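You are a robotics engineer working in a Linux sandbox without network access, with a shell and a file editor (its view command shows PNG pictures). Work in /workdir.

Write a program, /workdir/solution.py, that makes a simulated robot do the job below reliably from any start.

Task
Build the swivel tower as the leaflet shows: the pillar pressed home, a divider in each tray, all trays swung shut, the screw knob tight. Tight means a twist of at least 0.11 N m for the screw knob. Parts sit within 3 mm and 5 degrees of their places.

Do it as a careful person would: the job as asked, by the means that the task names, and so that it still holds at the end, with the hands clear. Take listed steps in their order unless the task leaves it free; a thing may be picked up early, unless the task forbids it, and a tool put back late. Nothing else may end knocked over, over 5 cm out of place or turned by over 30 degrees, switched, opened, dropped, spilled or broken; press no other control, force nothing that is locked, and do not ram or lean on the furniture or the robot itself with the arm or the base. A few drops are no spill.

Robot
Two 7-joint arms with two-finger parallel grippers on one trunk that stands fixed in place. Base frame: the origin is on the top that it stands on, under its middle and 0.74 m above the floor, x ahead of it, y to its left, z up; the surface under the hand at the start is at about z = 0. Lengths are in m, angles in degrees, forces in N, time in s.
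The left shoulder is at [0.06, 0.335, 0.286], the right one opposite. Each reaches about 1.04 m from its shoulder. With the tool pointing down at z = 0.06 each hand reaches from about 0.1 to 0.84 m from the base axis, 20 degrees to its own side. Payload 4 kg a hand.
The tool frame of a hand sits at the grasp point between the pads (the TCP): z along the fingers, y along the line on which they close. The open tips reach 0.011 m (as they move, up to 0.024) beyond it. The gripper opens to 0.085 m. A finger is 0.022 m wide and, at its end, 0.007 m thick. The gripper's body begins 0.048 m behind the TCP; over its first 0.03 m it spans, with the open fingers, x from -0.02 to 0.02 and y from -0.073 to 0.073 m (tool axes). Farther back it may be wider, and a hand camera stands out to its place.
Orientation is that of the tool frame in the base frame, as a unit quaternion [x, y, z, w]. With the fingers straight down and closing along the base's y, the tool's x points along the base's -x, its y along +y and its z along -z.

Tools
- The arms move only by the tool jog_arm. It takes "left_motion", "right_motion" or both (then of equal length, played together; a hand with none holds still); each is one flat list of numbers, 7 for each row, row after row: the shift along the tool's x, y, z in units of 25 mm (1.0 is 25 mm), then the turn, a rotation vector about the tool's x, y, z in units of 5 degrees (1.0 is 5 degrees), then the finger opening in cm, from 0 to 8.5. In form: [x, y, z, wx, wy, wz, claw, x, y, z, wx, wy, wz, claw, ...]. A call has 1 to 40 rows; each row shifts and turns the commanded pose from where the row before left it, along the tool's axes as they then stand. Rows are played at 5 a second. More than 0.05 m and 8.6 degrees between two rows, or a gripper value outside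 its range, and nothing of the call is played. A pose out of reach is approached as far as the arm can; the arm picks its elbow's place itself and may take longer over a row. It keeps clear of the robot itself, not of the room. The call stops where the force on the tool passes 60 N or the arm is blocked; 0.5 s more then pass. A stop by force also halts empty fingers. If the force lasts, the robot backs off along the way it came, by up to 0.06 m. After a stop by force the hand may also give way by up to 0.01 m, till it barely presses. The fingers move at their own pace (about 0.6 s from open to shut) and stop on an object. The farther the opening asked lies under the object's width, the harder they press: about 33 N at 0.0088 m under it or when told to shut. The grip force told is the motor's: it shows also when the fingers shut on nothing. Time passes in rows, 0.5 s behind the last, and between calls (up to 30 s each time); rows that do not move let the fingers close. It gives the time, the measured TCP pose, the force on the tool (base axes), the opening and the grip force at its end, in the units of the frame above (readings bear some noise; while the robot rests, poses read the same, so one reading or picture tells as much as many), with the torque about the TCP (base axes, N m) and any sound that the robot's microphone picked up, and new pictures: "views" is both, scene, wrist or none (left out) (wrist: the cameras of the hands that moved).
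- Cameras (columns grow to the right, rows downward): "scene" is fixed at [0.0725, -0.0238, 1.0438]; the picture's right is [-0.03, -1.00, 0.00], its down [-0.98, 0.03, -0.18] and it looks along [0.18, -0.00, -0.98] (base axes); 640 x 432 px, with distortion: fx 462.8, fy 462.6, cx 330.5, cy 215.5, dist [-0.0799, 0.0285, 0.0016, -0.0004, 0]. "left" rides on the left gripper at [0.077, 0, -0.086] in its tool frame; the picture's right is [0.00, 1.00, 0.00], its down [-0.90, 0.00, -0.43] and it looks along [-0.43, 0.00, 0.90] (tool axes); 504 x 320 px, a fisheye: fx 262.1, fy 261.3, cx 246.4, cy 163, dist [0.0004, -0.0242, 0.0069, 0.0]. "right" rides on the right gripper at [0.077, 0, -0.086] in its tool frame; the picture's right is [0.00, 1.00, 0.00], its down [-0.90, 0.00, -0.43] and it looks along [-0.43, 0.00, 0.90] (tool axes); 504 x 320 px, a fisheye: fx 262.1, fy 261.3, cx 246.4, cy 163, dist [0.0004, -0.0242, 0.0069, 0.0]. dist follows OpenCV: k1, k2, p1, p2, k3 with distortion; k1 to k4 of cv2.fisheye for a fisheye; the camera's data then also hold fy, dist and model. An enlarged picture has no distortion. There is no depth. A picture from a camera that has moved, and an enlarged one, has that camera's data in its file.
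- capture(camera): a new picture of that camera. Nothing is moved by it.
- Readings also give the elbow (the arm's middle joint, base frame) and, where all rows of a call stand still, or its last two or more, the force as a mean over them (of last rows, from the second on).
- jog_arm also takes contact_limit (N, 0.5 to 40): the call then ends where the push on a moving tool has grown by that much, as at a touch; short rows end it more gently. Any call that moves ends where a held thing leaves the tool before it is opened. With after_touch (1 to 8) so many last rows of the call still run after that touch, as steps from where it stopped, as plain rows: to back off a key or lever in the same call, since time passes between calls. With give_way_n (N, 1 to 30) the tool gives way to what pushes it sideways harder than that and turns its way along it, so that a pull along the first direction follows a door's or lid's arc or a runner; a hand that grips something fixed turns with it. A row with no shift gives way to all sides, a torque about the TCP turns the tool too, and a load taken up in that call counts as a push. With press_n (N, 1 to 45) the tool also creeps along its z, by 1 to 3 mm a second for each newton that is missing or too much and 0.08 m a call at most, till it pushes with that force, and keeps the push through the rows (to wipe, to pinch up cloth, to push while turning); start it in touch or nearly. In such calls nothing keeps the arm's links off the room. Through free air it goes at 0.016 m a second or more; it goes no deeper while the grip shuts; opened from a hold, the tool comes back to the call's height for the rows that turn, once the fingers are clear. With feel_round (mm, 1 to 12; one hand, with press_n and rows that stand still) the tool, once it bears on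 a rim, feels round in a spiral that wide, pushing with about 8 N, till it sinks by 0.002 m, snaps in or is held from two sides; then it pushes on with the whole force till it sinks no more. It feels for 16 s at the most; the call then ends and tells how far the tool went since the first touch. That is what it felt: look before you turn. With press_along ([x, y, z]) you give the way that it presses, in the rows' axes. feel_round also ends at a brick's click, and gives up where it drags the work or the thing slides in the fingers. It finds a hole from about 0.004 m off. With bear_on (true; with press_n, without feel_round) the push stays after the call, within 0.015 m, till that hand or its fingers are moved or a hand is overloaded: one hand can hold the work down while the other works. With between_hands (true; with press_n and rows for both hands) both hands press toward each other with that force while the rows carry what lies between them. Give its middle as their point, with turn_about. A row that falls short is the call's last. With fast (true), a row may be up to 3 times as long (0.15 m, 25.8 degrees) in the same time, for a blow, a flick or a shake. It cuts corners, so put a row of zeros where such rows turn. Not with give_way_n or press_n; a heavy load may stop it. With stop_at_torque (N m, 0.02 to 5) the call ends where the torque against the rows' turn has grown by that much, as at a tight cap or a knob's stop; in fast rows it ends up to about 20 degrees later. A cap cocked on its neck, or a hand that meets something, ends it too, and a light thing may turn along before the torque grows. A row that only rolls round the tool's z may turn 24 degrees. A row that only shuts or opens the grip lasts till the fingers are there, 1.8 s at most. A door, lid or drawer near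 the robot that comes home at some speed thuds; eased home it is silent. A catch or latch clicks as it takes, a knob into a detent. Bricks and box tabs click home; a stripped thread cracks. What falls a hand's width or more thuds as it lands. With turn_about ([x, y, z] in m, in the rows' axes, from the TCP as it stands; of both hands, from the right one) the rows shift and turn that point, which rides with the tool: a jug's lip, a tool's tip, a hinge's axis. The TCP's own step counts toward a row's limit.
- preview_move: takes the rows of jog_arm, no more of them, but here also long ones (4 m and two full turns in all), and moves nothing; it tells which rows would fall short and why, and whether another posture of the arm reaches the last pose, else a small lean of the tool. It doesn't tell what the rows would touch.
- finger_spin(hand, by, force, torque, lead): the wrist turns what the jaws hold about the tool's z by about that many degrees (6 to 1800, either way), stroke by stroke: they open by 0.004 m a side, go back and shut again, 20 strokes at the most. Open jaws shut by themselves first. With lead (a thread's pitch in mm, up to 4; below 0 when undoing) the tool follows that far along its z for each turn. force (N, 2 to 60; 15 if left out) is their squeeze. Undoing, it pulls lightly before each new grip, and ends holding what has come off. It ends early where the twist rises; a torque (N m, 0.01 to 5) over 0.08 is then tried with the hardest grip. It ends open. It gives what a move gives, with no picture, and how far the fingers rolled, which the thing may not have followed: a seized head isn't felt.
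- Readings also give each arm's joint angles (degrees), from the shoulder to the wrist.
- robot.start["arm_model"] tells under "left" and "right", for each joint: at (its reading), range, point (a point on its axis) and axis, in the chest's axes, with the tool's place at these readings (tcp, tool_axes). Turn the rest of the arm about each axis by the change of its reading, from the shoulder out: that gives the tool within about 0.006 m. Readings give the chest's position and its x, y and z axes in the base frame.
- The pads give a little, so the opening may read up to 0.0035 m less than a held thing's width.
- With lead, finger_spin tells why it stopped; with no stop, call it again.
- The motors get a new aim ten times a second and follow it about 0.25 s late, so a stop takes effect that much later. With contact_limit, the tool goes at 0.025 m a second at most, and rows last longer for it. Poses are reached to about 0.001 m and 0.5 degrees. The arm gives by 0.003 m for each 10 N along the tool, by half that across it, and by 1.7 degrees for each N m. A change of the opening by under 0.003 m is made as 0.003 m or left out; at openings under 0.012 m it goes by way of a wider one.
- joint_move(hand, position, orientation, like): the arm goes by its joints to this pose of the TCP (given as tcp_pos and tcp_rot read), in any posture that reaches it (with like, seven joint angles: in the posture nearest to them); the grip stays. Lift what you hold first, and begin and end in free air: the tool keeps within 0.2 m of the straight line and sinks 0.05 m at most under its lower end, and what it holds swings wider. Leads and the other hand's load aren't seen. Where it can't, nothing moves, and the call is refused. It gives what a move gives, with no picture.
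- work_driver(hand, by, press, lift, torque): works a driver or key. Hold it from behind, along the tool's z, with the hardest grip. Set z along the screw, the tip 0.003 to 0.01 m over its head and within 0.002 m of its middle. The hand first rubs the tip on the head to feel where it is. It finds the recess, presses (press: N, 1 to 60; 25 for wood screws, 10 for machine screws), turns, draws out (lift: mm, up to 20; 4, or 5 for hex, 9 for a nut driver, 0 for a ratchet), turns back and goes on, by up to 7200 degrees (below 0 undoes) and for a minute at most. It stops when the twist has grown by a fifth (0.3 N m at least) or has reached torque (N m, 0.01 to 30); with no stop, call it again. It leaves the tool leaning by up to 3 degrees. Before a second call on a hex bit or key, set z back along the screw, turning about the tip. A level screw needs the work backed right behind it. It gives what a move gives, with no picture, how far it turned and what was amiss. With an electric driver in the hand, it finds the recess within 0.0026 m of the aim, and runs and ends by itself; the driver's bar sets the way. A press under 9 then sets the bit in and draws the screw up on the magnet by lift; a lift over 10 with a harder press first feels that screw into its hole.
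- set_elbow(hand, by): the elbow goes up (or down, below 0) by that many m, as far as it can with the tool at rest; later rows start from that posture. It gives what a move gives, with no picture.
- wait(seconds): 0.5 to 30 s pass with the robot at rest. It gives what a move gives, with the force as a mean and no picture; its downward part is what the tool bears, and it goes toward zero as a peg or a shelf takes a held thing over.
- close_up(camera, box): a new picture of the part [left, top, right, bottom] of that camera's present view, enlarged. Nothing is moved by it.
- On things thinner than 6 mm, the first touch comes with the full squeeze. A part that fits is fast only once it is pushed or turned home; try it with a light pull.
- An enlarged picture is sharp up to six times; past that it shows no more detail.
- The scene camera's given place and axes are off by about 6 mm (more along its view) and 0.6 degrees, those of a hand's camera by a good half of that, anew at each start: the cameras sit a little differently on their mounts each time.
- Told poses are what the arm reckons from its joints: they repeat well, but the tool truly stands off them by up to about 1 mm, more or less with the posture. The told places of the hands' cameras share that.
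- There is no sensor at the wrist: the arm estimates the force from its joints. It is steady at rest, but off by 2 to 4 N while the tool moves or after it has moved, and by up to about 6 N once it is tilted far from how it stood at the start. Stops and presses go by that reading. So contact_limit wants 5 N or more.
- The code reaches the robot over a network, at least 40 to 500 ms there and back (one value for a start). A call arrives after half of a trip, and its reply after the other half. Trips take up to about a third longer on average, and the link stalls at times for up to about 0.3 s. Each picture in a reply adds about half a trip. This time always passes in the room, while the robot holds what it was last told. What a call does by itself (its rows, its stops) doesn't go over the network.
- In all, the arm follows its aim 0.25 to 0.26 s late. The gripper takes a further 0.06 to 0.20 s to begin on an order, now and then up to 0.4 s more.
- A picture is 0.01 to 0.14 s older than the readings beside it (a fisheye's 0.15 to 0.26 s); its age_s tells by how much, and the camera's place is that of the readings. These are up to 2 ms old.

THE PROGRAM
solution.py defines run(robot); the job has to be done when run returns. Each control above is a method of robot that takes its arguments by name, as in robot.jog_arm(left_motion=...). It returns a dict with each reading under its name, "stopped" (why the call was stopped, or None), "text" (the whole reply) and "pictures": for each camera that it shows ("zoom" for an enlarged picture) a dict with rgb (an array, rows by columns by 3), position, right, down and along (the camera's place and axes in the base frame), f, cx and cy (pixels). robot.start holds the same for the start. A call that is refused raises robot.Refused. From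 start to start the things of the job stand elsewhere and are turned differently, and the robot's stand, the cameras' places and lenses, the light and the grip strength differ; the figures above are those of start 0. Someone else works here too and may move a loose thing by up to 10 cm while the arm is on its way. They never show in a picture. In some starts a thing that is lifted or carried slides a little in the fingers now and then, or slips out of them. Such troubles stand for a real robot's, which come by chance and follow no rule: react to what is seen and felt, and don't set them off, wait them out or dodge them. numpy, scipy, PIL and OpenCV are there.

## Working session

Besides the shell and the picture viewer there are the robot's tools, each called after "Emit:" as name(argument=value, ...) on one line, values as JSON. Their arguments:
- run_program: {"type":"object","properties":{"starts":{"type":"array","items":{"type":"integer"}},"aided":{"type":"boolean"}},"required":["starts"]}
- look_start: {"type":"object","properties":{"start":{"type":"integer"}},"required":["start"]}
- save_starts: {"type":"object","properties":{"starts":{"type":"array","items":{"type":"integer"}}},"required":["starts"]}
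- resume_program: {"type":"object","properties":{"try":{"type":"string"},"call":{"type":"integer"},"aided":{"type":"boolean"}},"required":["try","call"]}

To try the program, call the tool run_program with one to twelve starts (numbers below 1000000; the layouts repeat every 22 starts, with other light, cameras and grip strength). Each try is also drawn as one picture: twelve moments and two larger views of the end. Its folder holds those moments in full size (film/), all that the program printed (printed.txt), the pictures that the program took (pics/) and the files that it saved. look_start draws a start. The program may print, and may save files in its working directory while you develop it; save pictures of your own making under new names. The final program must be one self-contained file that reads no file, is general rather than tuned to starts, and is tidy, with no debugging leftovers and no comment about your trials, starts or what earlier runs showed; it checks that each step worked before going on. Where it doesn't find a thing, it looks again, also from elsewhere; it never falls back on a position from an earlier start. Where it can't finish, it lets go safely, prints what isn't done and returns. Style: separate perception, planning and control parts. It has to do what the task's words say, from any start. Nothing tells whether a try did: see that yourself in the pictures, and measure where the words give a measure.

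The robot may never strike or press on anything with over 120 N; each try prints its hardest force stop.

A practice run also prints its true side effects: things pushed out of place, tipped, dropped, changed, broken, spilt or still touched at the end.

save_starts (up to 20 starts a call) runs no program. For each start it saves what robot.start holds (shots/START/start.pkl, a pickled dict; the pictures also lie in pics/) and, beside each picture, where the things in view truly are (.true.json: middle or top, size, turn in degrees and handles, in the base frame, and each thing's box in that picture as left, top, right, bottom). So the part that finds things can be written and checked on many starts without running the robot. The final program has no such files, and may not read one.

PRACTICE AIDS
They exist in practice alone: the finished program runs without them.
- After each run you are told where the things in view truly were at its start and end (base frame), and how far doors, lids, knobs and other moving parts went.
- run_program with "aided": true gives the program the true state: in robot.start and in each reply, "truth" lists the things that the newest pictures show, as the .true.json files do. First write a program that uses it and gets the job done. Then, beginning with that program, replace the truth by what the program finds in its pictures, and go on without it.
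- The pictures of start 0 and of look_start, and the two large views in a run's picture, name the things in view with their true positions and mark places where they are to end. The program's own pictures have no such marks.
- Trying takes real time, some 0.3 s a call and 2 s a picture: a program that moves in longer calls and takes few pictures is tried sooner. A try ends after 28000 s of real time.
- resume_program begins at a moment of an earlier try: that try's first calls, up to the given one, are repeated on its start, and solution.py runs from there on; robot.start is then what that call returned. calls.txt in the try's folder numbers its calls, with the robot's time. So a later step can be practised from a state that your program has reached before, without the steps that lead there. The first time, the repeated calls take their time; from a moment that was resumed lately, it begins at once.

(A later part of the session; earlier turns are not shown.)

```bash
cd /workdir; cat src/00_head* src/10_geometry* src/20_shapes* src/30_perception*
```

```text
"""Builds the swivel tower: pillar, five trays with a divider each, lid and screw knob.

The file has five parts: geometry, the shapes of the parts and of the hand, perception
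(outlines fitted to pictures), planning (grips and arm routes), control (the robot's calls),
and then the job that ties them together.  Lengths are in metres and angles in degrees.
"""
import colorsys
import contextlib
import functools
import itertools
import operator
from dataclasses import dataclass, field, replace

import cv2
import numpy as np
from scipy.spatial.distance import cdist
from scipy.spatial.transform import Rotation

MM = 0.001


class Trouble(Exception):
    """A step did not work; the message says how."""


class Defeat(Exception):
    """The job cannot be finished; the message says why."""


# ======================================================================================
# Geometry
# ======================================================================================

inv = np.linalg.inv
norm = np.linalg.norm


def shift(x=0.0, y=0.0, z=0.0):
    pose = np.eye(4)
    pose[:3, 3] = x, y, z
    return pose


def turn(vector):
    """The pose of a rotation vector given in radians."""
    pose = np.eye(4)
    pose[:3, :3] = cv2.Rodrigues(np.array(vector, float))[0]
    return pose


def turn_x(angle):
    return turn([np.radians(angle), 0, 0])


def turn_y(angle):
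    return turn([0, np.radians(angle), 0])


def turn_z(angle):
    return turn([0, 0, np.radians(angle)])


def rotation_vector(pose):
    return Rotation.from_matrix(pose[:3, :3]).as_rotvec()


def nudge(step):
    """The pose of a small step: three shifts and a rotation vector."""
    return shift(*step[:3]) @ turn(step[3:])


def step_between(start, end):
    change = inv(start) @ end
    return np.r_[change[:3, 3], rotation_vector(change)]


def place(pose, points):
    return np.asarray(points, float) @ pose[:3, :3].T + pose[:3, 3]


def yaw_of(pose):
    return np.degrees(np.arctan2(pose[1, 0], pose[0, 0]))


def tilt_of(pose):
    return np.degrees(np.arccos(np.clip(pose[2, 2], -1, 1)))


def wrap(angle):
    return (angle + 180) % 360 - 180


def apart(a, b):
    """The level distance between two poses."""
    return norm(a[:2, 3] - b[:2, 3])


def levelled(pose, height=0.0):
    """The pose without its tilt, at a given height."""
    return shift(*pose[:2, 3], height) @ turn_z(yaw_of(pose))


def unit(vectors):
    return vectors / (norm(vectors, axis=-1, keepdims=True) + 1e-12)


DOWN = turn_y(180)


@dataclass
class Solid:
    """A box, or a cylinder or tube along its own z, round the origin of `pose`."""
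    pose: np.ndarray
    half: np.ndarray
    round: bool = False
    bore: float = 0.0

    def moved(self, pose):
        return Solid(pose @ self.pose, self.half, self.round, self.bore)

    def local(self, points):
        return (points - self.pose[:3, 3]) @ self.pose[:3, :3]

    def distance(self, points):
        """Signed distances of points from the surface."""
        p = self.local(points)
        out = abs(p) - self.half
        if self.round:
            radius = np.hypot(p[..., 0], p[..., 1])
            aside = np.maximum(radius - self.half[0], self.bore - radius if self.bore else -1)
            out = np.stack([aside, out[..., 2]], -1)
        return norm(np.maximum(out, 0), axis=-1) + np.minimum(out.max(-1), 0)

    def hides(self, eye, points, depth=1.5 * MM):
        """Whether the sight line to each point runs through more than `depth` of the solid."""
        start = self.local(eye)
        ray = self.local(points) - start + 1e-12
        low, high = (-self.half - start) / ray, (self.half - start) / ray
        enter = np.maximum(np.minimum(low, high).max(-1), 0)
        leave = np.minimum(np.maximum(low, high).min(-1), 1)

        def within(radius):
            a, b = (ray[..., :2] ** 2).sum(-1), ray[..., :2] @ start[:2]
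            root = np.sqrt(np.maximum(b * b - a * (start[:2] @ start[:2] - radius ** 2), 0))
            return np.clip((root - b) / a, enter, leave) - np.clip((-root - b) / a, enter, leave)

        share = within(self.half[0]) if self.round else leave - enter
        if self.bore:
            share -= within(self.bore)
        return share * norm(ray, axis=-1) > depth

    def surface(self, spacing):
        """Points spread over the surface."""
        ticks = [np.linspace(-1, 1, int(np.ceil(2 * h / spacing)) + 1) for h in self.half]
        grid = np.stack(np.meshgrid(*ticks), -1).reshape(-1, 3)
        grid = grid[abs(grid).max(1) == 1]
        if self.round:
            grid[:, :2] = unit(grid[:, :2]) * abs(grid[:, :2]).max(1, keepdims=True)
        return place(self.pose, grid * self.half)


def box(x, y, z):
    """A box from its three spans in millimetres."""
    spans = np.array([x, y, z], float) * MM
    return Solid(shift(*spans.mean(1)), abs(spans[:, 1] - spans[:, 0]) / 2)


def cylinder(radius, z, at=(0, 0), bore=0):
    """An upright cylinder or tube, in millimetres."""
    half = np.array([radius, radius, abs(z[1] - z[0]) / 2]) * MM
    return Solid(shift(at[0] * MM, at[1] * MM, np.mean(z) * MM), half, True, bore * MM)


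def bar(start, end, width, thickness):
    """A box between two (y, z) points that is `width` wide along x, in millimetres."""
    start, end = np.array(start, float), np.array(end, float)
    angle = np.degrees(np.arctan2(*(end - start)[::-1]))
    half = np.array([width, norm(end - start), thickness]) / 2 * MM
    return Solid(shift(0, *(start + end) / 2 * MM) @ turn_x(angle), half)


def clearance(points, solids):
    """The least distance between points and solids."""
    return min((solid.distance(points).min() for solid in solids), default=1.0)


# ======================================================================================
# Shapes of the parts and of the hand (in millimetres)
#
# Foot, trays, dividers and lid share one frame: the origin is under the middle of a tray,
# y points to the rod and -x to the pillar.
# ======================================================================================

ROD_AT, PEG_AT = (0, 52), (-49.5, 0)
ROD, PEG = shift(0, ROD_AT[1] * MM), shift(PEG_AT[0] * MM)
FOOT_TOP, TRAY_HEIGHT, TRAY_FLOOR = 15 * MM, 24 * MM, 3 * MM
ROD_SHOULDER, STUD_TOP, PEG_TOP, STAND_TOP = 140 * MM, 152 * MM, 29 * MM, 4 * MM
LID_SEAT, THREAD_START, THREAD_END, THREAD_PITCH = 135.5 * MM, 149.3 * MM, 143.3 * MM, MM
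TRAY_HUES = {"blue tray": 220, "green tray": 135, "yellow tray": 47, "orange tray": 23,
             "red tray": 1}


def swung(angle, height=0.0):
    """The pose in the tower of a tray that is swung open by an angle."""
    return shift(z=height) @ ROD @ turn_z(angle) @ inv(ROD)


def arc(radius, z, at=(0, 0), span=(0, 360), white=0, spacing=4):
    """Edge samples (point, direction, white) along a level circle.

    `white` is 1 where the inner side is the whiter one, -1 for the outer side, 0 if unknown.
    """
    length = np.radians(span[1] - span[0])
    count = max(int(np.ceil(length * radius / spacing)), int(np.ceil(length * 2.5)))
    angle = np.radians(span[0]) + (np.arange(count) + 0.5) * length / count
    c, s, one = np.cos(angle), np.sin(angle), np.ones(count)
    points = np.stack([at[0] + radius * c, at[1] + radius * s, z * one], 1) * MM
    return np.c_[points, -s, c, 0 * one, white * one]


def line(start, end, white=0, spacing=4):
    """Edge samples along a line; `white` is 1 where its left side is the whiter one."""
    start, end = np.array(start, float), np.array(end, float)
    count = int(np.ceil(norm(end - start) / spacing))
    points = start + ((np.arange(count) + 0.5) / count)[:, None] * (end - start)
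    return np.c_[points * MM, np.tile(np.r_[unit(end - start), white], (count, 1))]


def polygon(corners, white=0, spacing=4):
    return np.vstack([line(*ends, white, spacing) for ends in zip(corners, corners[1:])])


def rectangle(width, length, z, at=(0, 0), corner=0, white=0):
    """Edge samples round a level rectangle with rounded corners."""
    x, y = width / 2 - corner, length / 2 - corner
    centres = np.array([(x, y), (-x, y), (-x, -y), (x, -y)]) + at
    edges = []
    for k, out in enumerate(np.array([(0, 1), (-1, 0), (0, -1), (1, 0)]) * corner):
        edges.append(line([*centres[k] + out, z], [*centres[(k + 1) % 4] + out, z], white))
        if corner:
            edges.append(arc(corner, z, centres[k], (90 * k, 90 * k + 90), white))
    return np.vstack(edges)


@dataclass
class Post:
    """A bare upright cylinder, which shows as two lines."""
    radius: float
    span: tuple
    at: tuple = (0, 0)
    spacing: float = 4

    def samples(self, eye):
        toward = eye[:2] / MM - self.at
        lean = np.arccos(self.radius / max(norm(toward), self.radius))
        angles = np.arctan2(toward[1], toward[0]) + np.array([lean, -lean])
        sides = np.array(self.at) + self.radius * np.c_[np.cos(angles), np.sin(angles)]
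        return np.vstack([line([*side, self.span[0]], [*side, self.span[1]], 0, self.spacing)
                          for side in sides])


@dataclass
class Cap:
    """A short upright cylinder with rounded edges, which shows as one closed curve."""
    radius: float
    span: tuple
    rounding: float

    def samples(self, eye):
        ring = arc(self.radius - self.rounding, np.mean(self.span), spacing=1.5)
        points, out = ring[:, :3], unit(ring[:, :3] * [1, 1, 0])
        sight = unit(eye - points)
        normal = unit(out * sight[:, 2:] - np.outer((out * sight).sum(1), [0, 0, 1]))
        normal *= np.sign(sight[:, 2:])
        rise = np.sign(normal[:, 2]) * (np.ptp(self.span) / 2 - self.rounding)
        points = points + (np.outer(rise, [0, 0, 1]) + normal * self.rounding) * MM
        return np.c_[points, np.cross(sight, normal), ring[:, 6]]


class Dome(Cap):
    """The upper edge of a cap alone."""

    def samples(self, eye):
        samples = super().samples(eye)
        return samples[samples[:, 2] > np.mean(self.span) * MM]


@dataclass(eq=False)
class Shape:
    """What a part looks like and the room that it takes."""
    edges: list                                  # sharp edges, as arrays of samples
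    solids: list
    curved: list = field(default_factory=list)   # posts, caps and pieces

    def samples(self, eye):
        """All edge samples as seen from `eye`, a point in the shape's frame."""
        return np.vstack([*self.edges, *(surface.samples(eye) for surface in self.curved)])

    def marks(self):
        """The shape less its first outline, the round middle that matches at any turn."""
        return Shape(self.edges[1:], self.solids, self.curved)

    def skin(self):
        """A few points that span the shape."""
        return np.vstack([solid.surface(0.025) for solid in self.solids])

    def middle(self):
        skin = self.skin()
        return shift(*(skin.min(0) + skin.max(0)) / 2)

    def extended(self, edges=(), curved=()):
        return Shape([*self.edges, *edges], self.solids, [*self.curved, *curved])


@dataclass
class Piece:
    """The outline of a shape that sits at a pose within another shape."""
    shape: Shape
    pose: np.ndarray

    def samples(self, eye):
        samples = self.shape.samples(place(inv(self.pose), eye))
        return np.c_[place(self.pose, samples[:, :3]), samples[:, 3:6] @ self.pose[:3, :3].T,
                     samples[:, 6]]


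FOOT_MIDDLE = (-6.5, 8.5)
FOOT_OUTLINE = rectangle(124, 126, 15, FOOT_MIDDLE, corner=14.5)
FOOT = Shape(
    [FOOT_OUTLINE, arc(2, 152, ROD_AT, spacing=1.5), arc(3.2, 29, PEG_AT, spacing=2)],
    [box((-68.5, 55.5), (-54.5, 71.5), (0, 15)), cylinder(5, (15, 140), ROD_AT),
     cylinder(3, (140, 151), ROD_AT), cylinder(4, (15, 28), PEG_AT)],
    [Post(5, (18, 137), ROD_AT), Post(3, (142, 150), ROD_AT), Post(4.3, (16, 26), PEG_AT)])

TRAY_RIM = np.vstack([arc(41, 24, span=(105, 435), white=1), arc(37.8, 24, white=-1)])
TRAY_SLEEVE = np.vstack([arc(9.55, 24, ROD_AT, (-50, 230), white=1, spacing=2),
                         arc(5.4, 24, ROD_AT, white=-1, spacing=2)])
HANDLE = Piece(Shape([arc(4.6, 43, spacing=1.5), arc(4.6, 46.7, spacing=1.5)], [],
                     [Post(4.6, (43.3, 46.4), spacing=0.8)]), shift(z=12 * MM) @ turn_x(90))
RIM = Shape([TRAY_RIM], [])
TRAY = Shape([TRAY_RIM, TRAY_SLEEVE],
             [cylinder(41, (0, 24), bore=37.7), cylinder(41, (0, 3)),
              cylinder(9.5, (0, 24), ROD_AT), cylinder(4.5, (41, 48.5)).moved(HANDLE.pose)],
             [HANDLE])


CREST_AT, CREST_PITCH, CREST_COUNT = 0.94, 3.885, 19    # the middle crest of a divider's flute


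def flute(x):
    """How far the wave of corrugated card lies from the middle of a divider's top edge."""
    return -1.2 * np.cos(np.pi * (x - CREST_AT) / CREST_PITCH)


DIVIDER = Shape([rectangle(74, 3, 20)], [box((-37, 37), (-1.5, 1.5), (0, 20))])

SLOT_LINES = np.vstack([line((-37, y, 28), (37, y, 28)) for y in range(-52, 53, 26)])
SLOTS = [shift(0, y * MM, 8 * MM) for y in range(52, -53, -26)]
RACK = Shape([rectangle(90, 128, 14, white=1)], [box((-45, 45), (-64, 64), (0, 14))])

BOARD_AT = shift(68.5 * MM, 40 * MM)    # where the leaflet usually stands, seen from the stand
BOARD = Shape([polygon([(0, -210, 0), (0, 210, 0), (134, 210, 265), (134, -210, 265),
                        (0, -210, 0)], spacing=6)], [])

STAND_OUTLINE = rectangle(40, 40, 4)
STAND = Shape([STAND_OUTLINE], [box((-20, 20), (-20, 20), (0, 4)), cylinder(4, (4, 18))])

PILLAR = Shape(
    [arc(8, 120.5, spacing=2), arc(2.6, 129, spacing=2), arc(8, 0.3, spacing=1.5)],
    [cylinder(8, (0, 120.5)), cylinder(4, (120.5, 128))],
    [Post(8, (2, 119)), Post(4, (121, 126))])


def lid_ears(z):
    return [arc(12.5, z, ROD_AT, (-5, 185), spacing=2), arc(5.4, z, ROD_AT, spacing=2),
            arc(11, z, PEG_AT, (85, 275), spacing=2), arc(4.6, z, PEG_AT, spacing=2)]


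LID_DISC = np.vstack([arc(42, 7, span=(112, 157)), arc(42, 7, span=(203, 428))])
LID = Shape([LID_DISC, *lid_ears(7), arc(8.6, 24)],
            [cylinder(42, (0, 7)), cylinder(12.5, (3, 7), ROD_AT), cylinder(11, (3, 7), PEG_AT),
             cylinder(8.5, (7, 24))])

KNOB = Shape([], [cylinder(13, (10, 19)), cylinder(9, (0, 21))], [Cap(14, (6.5, 21), 3)])


@dataclass
class Looks:
    """How a part looks from any side."""
    shape: Shape
    patches: np.ndarray    # samples just under the surfaces that have the part's colour
    spin: float            # the least turn about its z that leaves it the same
    twins: tuple = ()      # other poses in which it looks nearly the same
    voids: tuple = ()      # samples of where its straight edges must have ended


class Face:
    """The outline of that white face of a divider which is turned toward the eye."""

    def samples(self, eye):
        side = np.copysign(1, eye[1])
        corners = (37, 20), (-37, 20), (-37, 2), (-35, 0), (35, 0), (37, 2), (37, 20)
        return polygon([(x, 1.5 * side, z) for x, z in corners], -side, 2)


LOOKS = {
    PILLAR: Looks(PILLAR.extended([arc(4, 120.5, spacing=2)]),
                  np.vstack([*(arc(7.7, z) for z in range(20, 101, 20)), arc(6, 0.2), arc(6, 120.3)]), 0,
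< truncated lines 409-1068 >
... = []
    for height in heights:
        tried = []
        for pose in flute_peaks(views, region, height):
            if (len(tried) < 3 and not any(in_line(pose, other) for other in known + tried)
                    and clearance(place(pose, (0, 0, 0.02)), solids) > -3 * MM):
                tried.append(pose)
        found += [locate_flute(pose, views, solids) for pose in tried]
    return max(((10 * contrast, pose) for contrast, pose in found
                if not any(in_line(pose, other) for other in known)), key=SCORE, default=NOTHING)


def spread(body):
    return np.vstack([solid.surface(5 * MM) for solid in body.solids()])


def rests(body, solids, leeway):
    """Whether a body lies on the table or on some solids, give or take a leeway."""
    points = spread(body)
    lowest = points[:, 2].min()
    return lowest > -leeway and min(lowest, clearance(points, solids)) < leeway


def shows_colour(name, body, looks, views, solids):
    return has_colour(name, *hue_of(body, views, looks.patches, [*solids, *body.solids()]))


def stands_out(body, views, solids):
    """The share of a white outline along which the inside is clearly the whiter side."""
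    found = [np.zeros(1)]
    for trace in traces_of(body, views, solids):
        out = trace.normal * (2 * MM * trace.white * norm(trace.pull, axis=1))[:, None]
        outer, inner = trace.view.read(trace.pixels + [out, -out])[..., 3]
        found.append(inner > 1.12 * outer)
    return np.concatenate(found).mean()


def looks_right(name, body, looks, views, solids):
    """Whether a body has the colour of the named part, and a divider's face stands out white."""
    if looks is LOOKS[DIVIDER] and min(stands_out(body, views, solids),
                                       agreement(body, views, solids, 0.1) + 0.05) < 0.78:
        return False
    return shows_colour(name, body, looks, views, solids)


def evidence(body, views, solids):
    """How surely views show a body: the more of its outline they bear out, the surer."""
    found = [np.zeros(1)]
    for trace in traces_of(body, views, solids):
        blur = trace.blur(0.4 * MM)
        trace.scan(2 * blur.max())
        found.append(trace.nearest(blur)[1] - 0.35)
    found = np.concatenate(found)
    return found.sum() / np.sqrt(len(found))


class Scene:
    """Where the things of the job are: loose ones on the table, built ones on the foot."""

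    def __init__(self):
        self.foot = None      # the pose of the tower
        self.fixed = {}       # the stand and the rack
        self.loose = {}
        self.built = {}       # with poses in the tower's frame, in the order of building

    def tower(self, but=None, bare=False):
        """The foot with what is built on it, as one body; a bare one shows foot and pillar only."""
        parts = [body for name, body in self.built.items() if name != but]
        layers = [body for body in parts if body.shape in (TRAY, LID) and not bare]
        shown = [Body(FOOT, shift()), *(body for body in parts if body.shape is PILLAR)]
        shown += layers[-1:]
        return Body(assembly(shown, [body for body in parts if body not in shown]), self.foot)

    def track(self, view, solids=(), turns=(0,)):
        """Finds the tower a little off its noted place, perhaps turned round its rod."""
        shape, solids = self.tower().shape, [*solids, *self.on_table()]
        guesses = [Body(shape, self.foot @ swung(angle)) for angle in turns]
        self.foot = levelled(max(guesses, key=lambda g: fit_on_table(g, [view], solids, 6, 5)).pose)

    def refit(self, views, solids, pivot):
        """Fits the tower closely at a point, then its top tray; gives the views' agreement."""
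        base, solids = self.tower(bare=True), solids + self.on_table()
        base.pose, base.pivot = levelled(self.foot), shift(*pivot)
        refine([base], views, (2, 2, 1, 0.25, 0.25, 2), solids, doubts=(1, 0.6, 0.4, 0.25, 0.2))
        self.foot = levelled(base.frame, base.frame[2, 3]) @ inv(base.pivot)
        name = self.open_tray()
        if name:
            noted = self.built[name].pose
            tray = Body(TRAY, self.foot @ swung(yaw_of(noted), noted[2, 3]), ROD)
            others = solids + self.tower(name).solids()
            search(tray, views, (0, 0, 0, 0, 0, 6), others, ticks=25)
            refine([tray], views[-1:], (0.7, 0.7, 0.5, 0, 0, 2), others)
            self.built[name].pose = levelled(inv(self.foot) @ tray.pose, noted[2, 3])
        return agreement(base, views, solids, 0.1)

    def seat(self, step):
        """Where a part belongs; a divider goes where its tray has swung to."""
        if step.kind.shape is DIVIDER:
            return self.foot @ self.built[self.open_tray()].pose @ shift(z=TRAY_FLOOR)
        return self.foot @ step.seat

    def on_table(self, but=None):
        """The solids of all that is not in the tower."""
        bodies = [body for name, body in {**self.fixed, **self.loose}.items() if name != but]
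        return [solid for body in bodies for solid in body.solids()]

    def solids(self, but=None):
        return self.on_table(but) + ([] if self.foot is None else self.tower(but).solids())

    def calibrate(self, views):
        """Gives some views from one place a mount of their own, fitted to the known things."""
        mount = replace(views[0].mount)
        for view in views:
            view.mount = mount
        bodies = [Body(body.shape, body.pose) for body in
                  (self.tower(), *self.fixed.values(), *self.loose.values())
                  if body.shape is not DIVIDER]
        refine(bodies, views, (2, 2, 0, 0, 0, 2), mounts=[mount], doubts=(2, 1.2, 0.7, 0.4))

    def strays(self, name, shape, views, solids, near, reach, poses=()):
        """How some close views show a part lying within `reach` of a place, the surest way first.

        To bear out poses that were guessed before, the views must show it more plainly.
        """
        self.calibrate(views)
        region, solids = [near[:2, 3] - reach, near[:2, 3] + reach], solids + self.solids()
        top = max(body.pose[2, 3] for body in (Body(FOOT, shift(z=FOOT_TOP)),
                                               *self.built.values())) + TRAY_HEIGHT
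        known = [body.pose for body in self.loose.values() if body.shape is shape]
        guesses = Heap(views, region, solids).guesses(name, LOOKS[shape], top)
        found = [fit_stray(name, shape, [*poses, *guesses], views, solids, known)]
        if shape is DIVIDER:
            by_tower = apart(near, self.foot) < reach + 0.05
            heights = [0.027, *[top + 2 * MM, top + 17 * MM] * bool(by_tower)]
            found.append(standing_divider(views, region, heights, solids, known))
        return [tidied(Body(shape, pose)) for score, pose in sorted(found, key=SCORE, reverse=True)
                if score >= (3 if poses else 1.5)]

    def open_tray(self):
        """The name of the top tray, unless there is none or the lid is on it."""
        layers = [name for name, body in self.built.items() if body.shape in (TRAY, LID)]
        return layers[-1] if layers and layers[-1] in TRAY_HUES else None

    def set_rack(self, rack, names):
        """Notes the rack, with its y toward the stand, and the named dividers in its slots."""
        toward = place(inv(rack.pose), self.fixed["stand"].pose[:3, 3])
        rack.pose = rack.pose @ turn_z(0 if toward[1] > 0 else 180)
        self.fixed["rack"] = rack
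        for slot, name in zip(SLOTS, names):
            self.loose[name] = Body(DIVIDER, rack.pose @ slot)

    def pass_over(self, name):
        """Leaves a divider till last, as all are alike; tells whether another took its turn."""
        names = [name] + [other for other, body in self.loose.items()
                          if other != name and body.shape is self.loose[name].shape is DIVIDER]
        bodies = [self.loose[other] for other in names]
        self.loose.update(zip(names, bodies[1:] + bodies[:1]))
        return len(names) > 1

    def bench(self):
        """The frame of the work place: at the stand, and turned like the rack."""
        return shift(*self.fixed["stand"].pose[:3, 3]) @ turn_z(yaw_of(self.fixed["rack"].pose))


def calibrate_on_pads(pictures, eye, mount, gap):
    """Pins a hand camera's mount by where its pictures show the pads; `eye` is its told pose."""
    views = [View(picture, mount) for picture in pictures]
    for view in views:
        view.told = eye
    pads = Body(pad_outline(gap), shift())
    search(pads, views, (13, 13, 13, 0, 0, 0), ticks=27)
    refine([pads], views, (3, 3, 3, 0.3, 0.3, 0.3))
    if agreement(pads, views) > 0.5:
        mount.pin(inv(eye)[:3, 3], pads.pose[:3, 3] @ eye[:3, :3])


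def fit_on_table(body, views, solids, span=6, turning=4):
    """Fits a body that stands level within `span` mm of its pose; gives the views' agreement."""
    search(body, views, (span, span, 0, 0, 0, turning), solids, ticks=13)
    refine([body], views, (3, 3, 0.5, 0.2, 0.2, turning), solids)
    return agreement(body, views, solids, 0.12)


def fit_turnable(body, views, solids):
    """Fits a tray or the lid: first its middle, then its turn."""
    fit_on_table(body, views, solids, 7, 0)
    ears = body.shape.marks()
    turned = [Body(ears, body.pose @ turn_z(angle)) for angle in (0, -12, 12, -24, 24)]
    best = max(turned, key=lambda guess: fit_on_table(guess, views, solids, 0, 7))
    body.pose = body.pose @ turn_z(yaw_of(inv(body.pose) @ best.pose))
    refine([body], views, (3, 3, 0.5, 0.2, 0.2, 4), solids)
    return min(agreement(body, views, solids, 0.12),
               agreement(Body(ears, body.pose), views, solids, 0.12) + 0.1)


def fit_in_tower(body, views, solids):
    """Fits a part that may sit a little high, askew or turned on the tower."""
    turning, tipping = 8 * (body.shape in (TRAY, LID)), 2 * (body.shape is not KNOB)
    search(body, views, (3, 3, 3, 0, 0, turning), solids, ticks=7)
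    refine([body], views, (2, 2, 1.5, tipping, tipping, turning), solids,
           doubts=(1.5, 1, 0.7, 0.4, 0.25))
    return agreement(body, views, solids, 0.1)


def fit_divider(body, view, solids, span):
    """Fits a divider within `span` (mm and degrees) of its pose; gives its flute's contrast."""
    start, coarse = body.frame, np.array([1, 0.6, 1, 1, 2, 0.8])
    likely = in_metres((3, 6, 1.5, 1, 1.5, 3))
    for span, ticks in ((span, coarse), (np.minimum(span, coarse), coarse / 4)):
        axes = [np.linspace(-s, s, 2 * int(np.ceil(s / tick)) + 1) for s, tick in zip(span, ticks)]
        steps = in_metres(list(itertools.product(*axes)))
        contrast = flute_contrast(body, view, solids, steps)
        far = np.log1p(((steps + step_between(start, body.frame)) / likely) ** 2).sum(1)
        best = np.argmax((contrast + 0.01) * (1 - 0.05 * far))
        body.step(steps[best])
    return contrast[best]


def fit_in_hand(body, view):
    """Fits a part whose pivot lies between the pads, where it may have slid and swung."""
    if body.shape is DIVIDER:
        view = View(view.picture, view.mount)    # the top edge shows between the fingers
        return fit_divider(body, view, [], (6, 2.4, 4, 0, 10, 0)) > 0.14
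    across, along = (0, 2.4, 0, 3, 0, 3), (5, 0, 3, 0, 9, 0)
    orders, freedom = ([], [across, along], [along, across], [along]), (2, 0.8, 1.5, 1.5, 2.5, 2)
    if body.shape is KNOB:
        orders, freedom = ([(4, 2.4, 0, 0, 0, 0)],), (2, 0.8, 0.2, 0, 0, 0)
    guesses = [Body(body.shape, body.pose, body.pivot) for _ in orders]
    for guess, order in zip(guesses, orders):
        for span in order:
            search(guess, [view], span, ticks=17)
        for doubts in ((2, 1.5, 1.0, 0.6), (1.0, 0.7, 0.5, 0.3, 0.2)):
            if body.shape in (TRAY, LID):
                marks = Body(body.shape.marks(), guess.pose)
                search(marks, [view], (0, 0, 0, 0, 0, 7), ticks=29)
                guess.pose = marks.pose
            refine([guess], [view], freedom, doubts=doubts)
    body.pose = max(guesses, key=lambda guess: agreement(guess, [view], [], 0.08)).pose
    return agreement(body, [view], [], 0.08) > 0.4


def has_fallen(pose):
    return tilt_of(pose) > 2


def fit_stray(name, shape, poses, views, solids, known):
    """The evidence for a part, other than the known ones, near one of some poses, and its pose."""
    looks, middle = LOOKS[shape], shape.middle()
    tipping = np.degrees(9 * MM / np.ptp(shape.skin(), axis=0).max())

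    def fitted(pose):
        body = Body(looks.shape, pose, middle)
        search(body, views, (6, 6, 6, 0, 0, 0), solids, ticks=7)
        search(body, views, (2, 2, 2, tipping, tipping, 0), solids, ticks=5)
        refine([body], views, (5, 5, 5, 10, 10, 10), solids, doubts=(2, 1.4, 1, 0.7, 0.4, 0.3))
        plain = (all(norm((body.frame - other @ middle)[:3, 3]) > 6 * MM for other in known)
                 and rests(body, solids, 6 * MM) and looks_right(name, body, looks, views, solids))
        score = evidence(body, views, solids) + 0.3 * body.pose[2, 2]    # if in doubt, upright
        return score if plain else -np.inf, body.pose

    found, places = sorted(map(fitted, poses), key=SCORE, reverse=True), []
    for _, pose in list(found):
        if len(places) < 3 and all(apart(pose @ middle, other) > 0.012 for other in places):
            places.append(pose @ middle)
            found += [fitted(pose @ twin) for twin in looks.twins]
    score, pose = max(found, key=SCORE, default=NOTHING)
    return (score, settled(Body(shape, pose), solids)) if score > 0 else NOTHING


def fit_fallen(name, body, view, solids):
    """Moves a part that lies anyhow a little over the table; tells whether a view shows it."""
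    looks, middle = LOOKS[body.shape], (body.pose @ body.shape.middle())[:3, 3]
    guess = Body(looks.shape, body.pose, inv(body.pose) @ shift(*middle))
    search(guess, [view], (4, 4, 0, 0, 0, 3), solids, ticks=9)
    refine([guess], [view], (3, 3, 0.5, 1, 1, 3), solids, doubts=(1.4, 1, 0.7, 0.5, 0.3))
    body.pose = guess.pose
    return agreement(guess, [view], solids, 0.1) > 0.45 and looks_right(name, guess, looks, [view], solids)


def settled(body, solids):
    """The pose of a body, moved a little up or down till it just touches what it lies on."""
    points = spread(body)

    def loss(rise):
        moved = points + [0, 0, rise]
        return abs(min(moved[:, 2].min(), clearance(moved, solids))) + 0.1 * abs(rise)

    return shift(z=min(np.linspace(-2.5, 2.5, 21) * MM, key=loss)) @ body.pose


def tidied(body):
    """A found part, set level if it nearly is; a round one is turned so that its y lies level."""
    pose = body.pose
    if tilt_of(pose) < 5:
        pose = levelled(pose, pose[2, 3] * (pose[2, 3] > 3 * MM))
    elif LOOKS[body.shape].spin == 0:
        pose = pose @ turn([0, 0, np.arctan2(pose[2, 1], pose[2, 0])])
    return Body(body.shape, pose)
```

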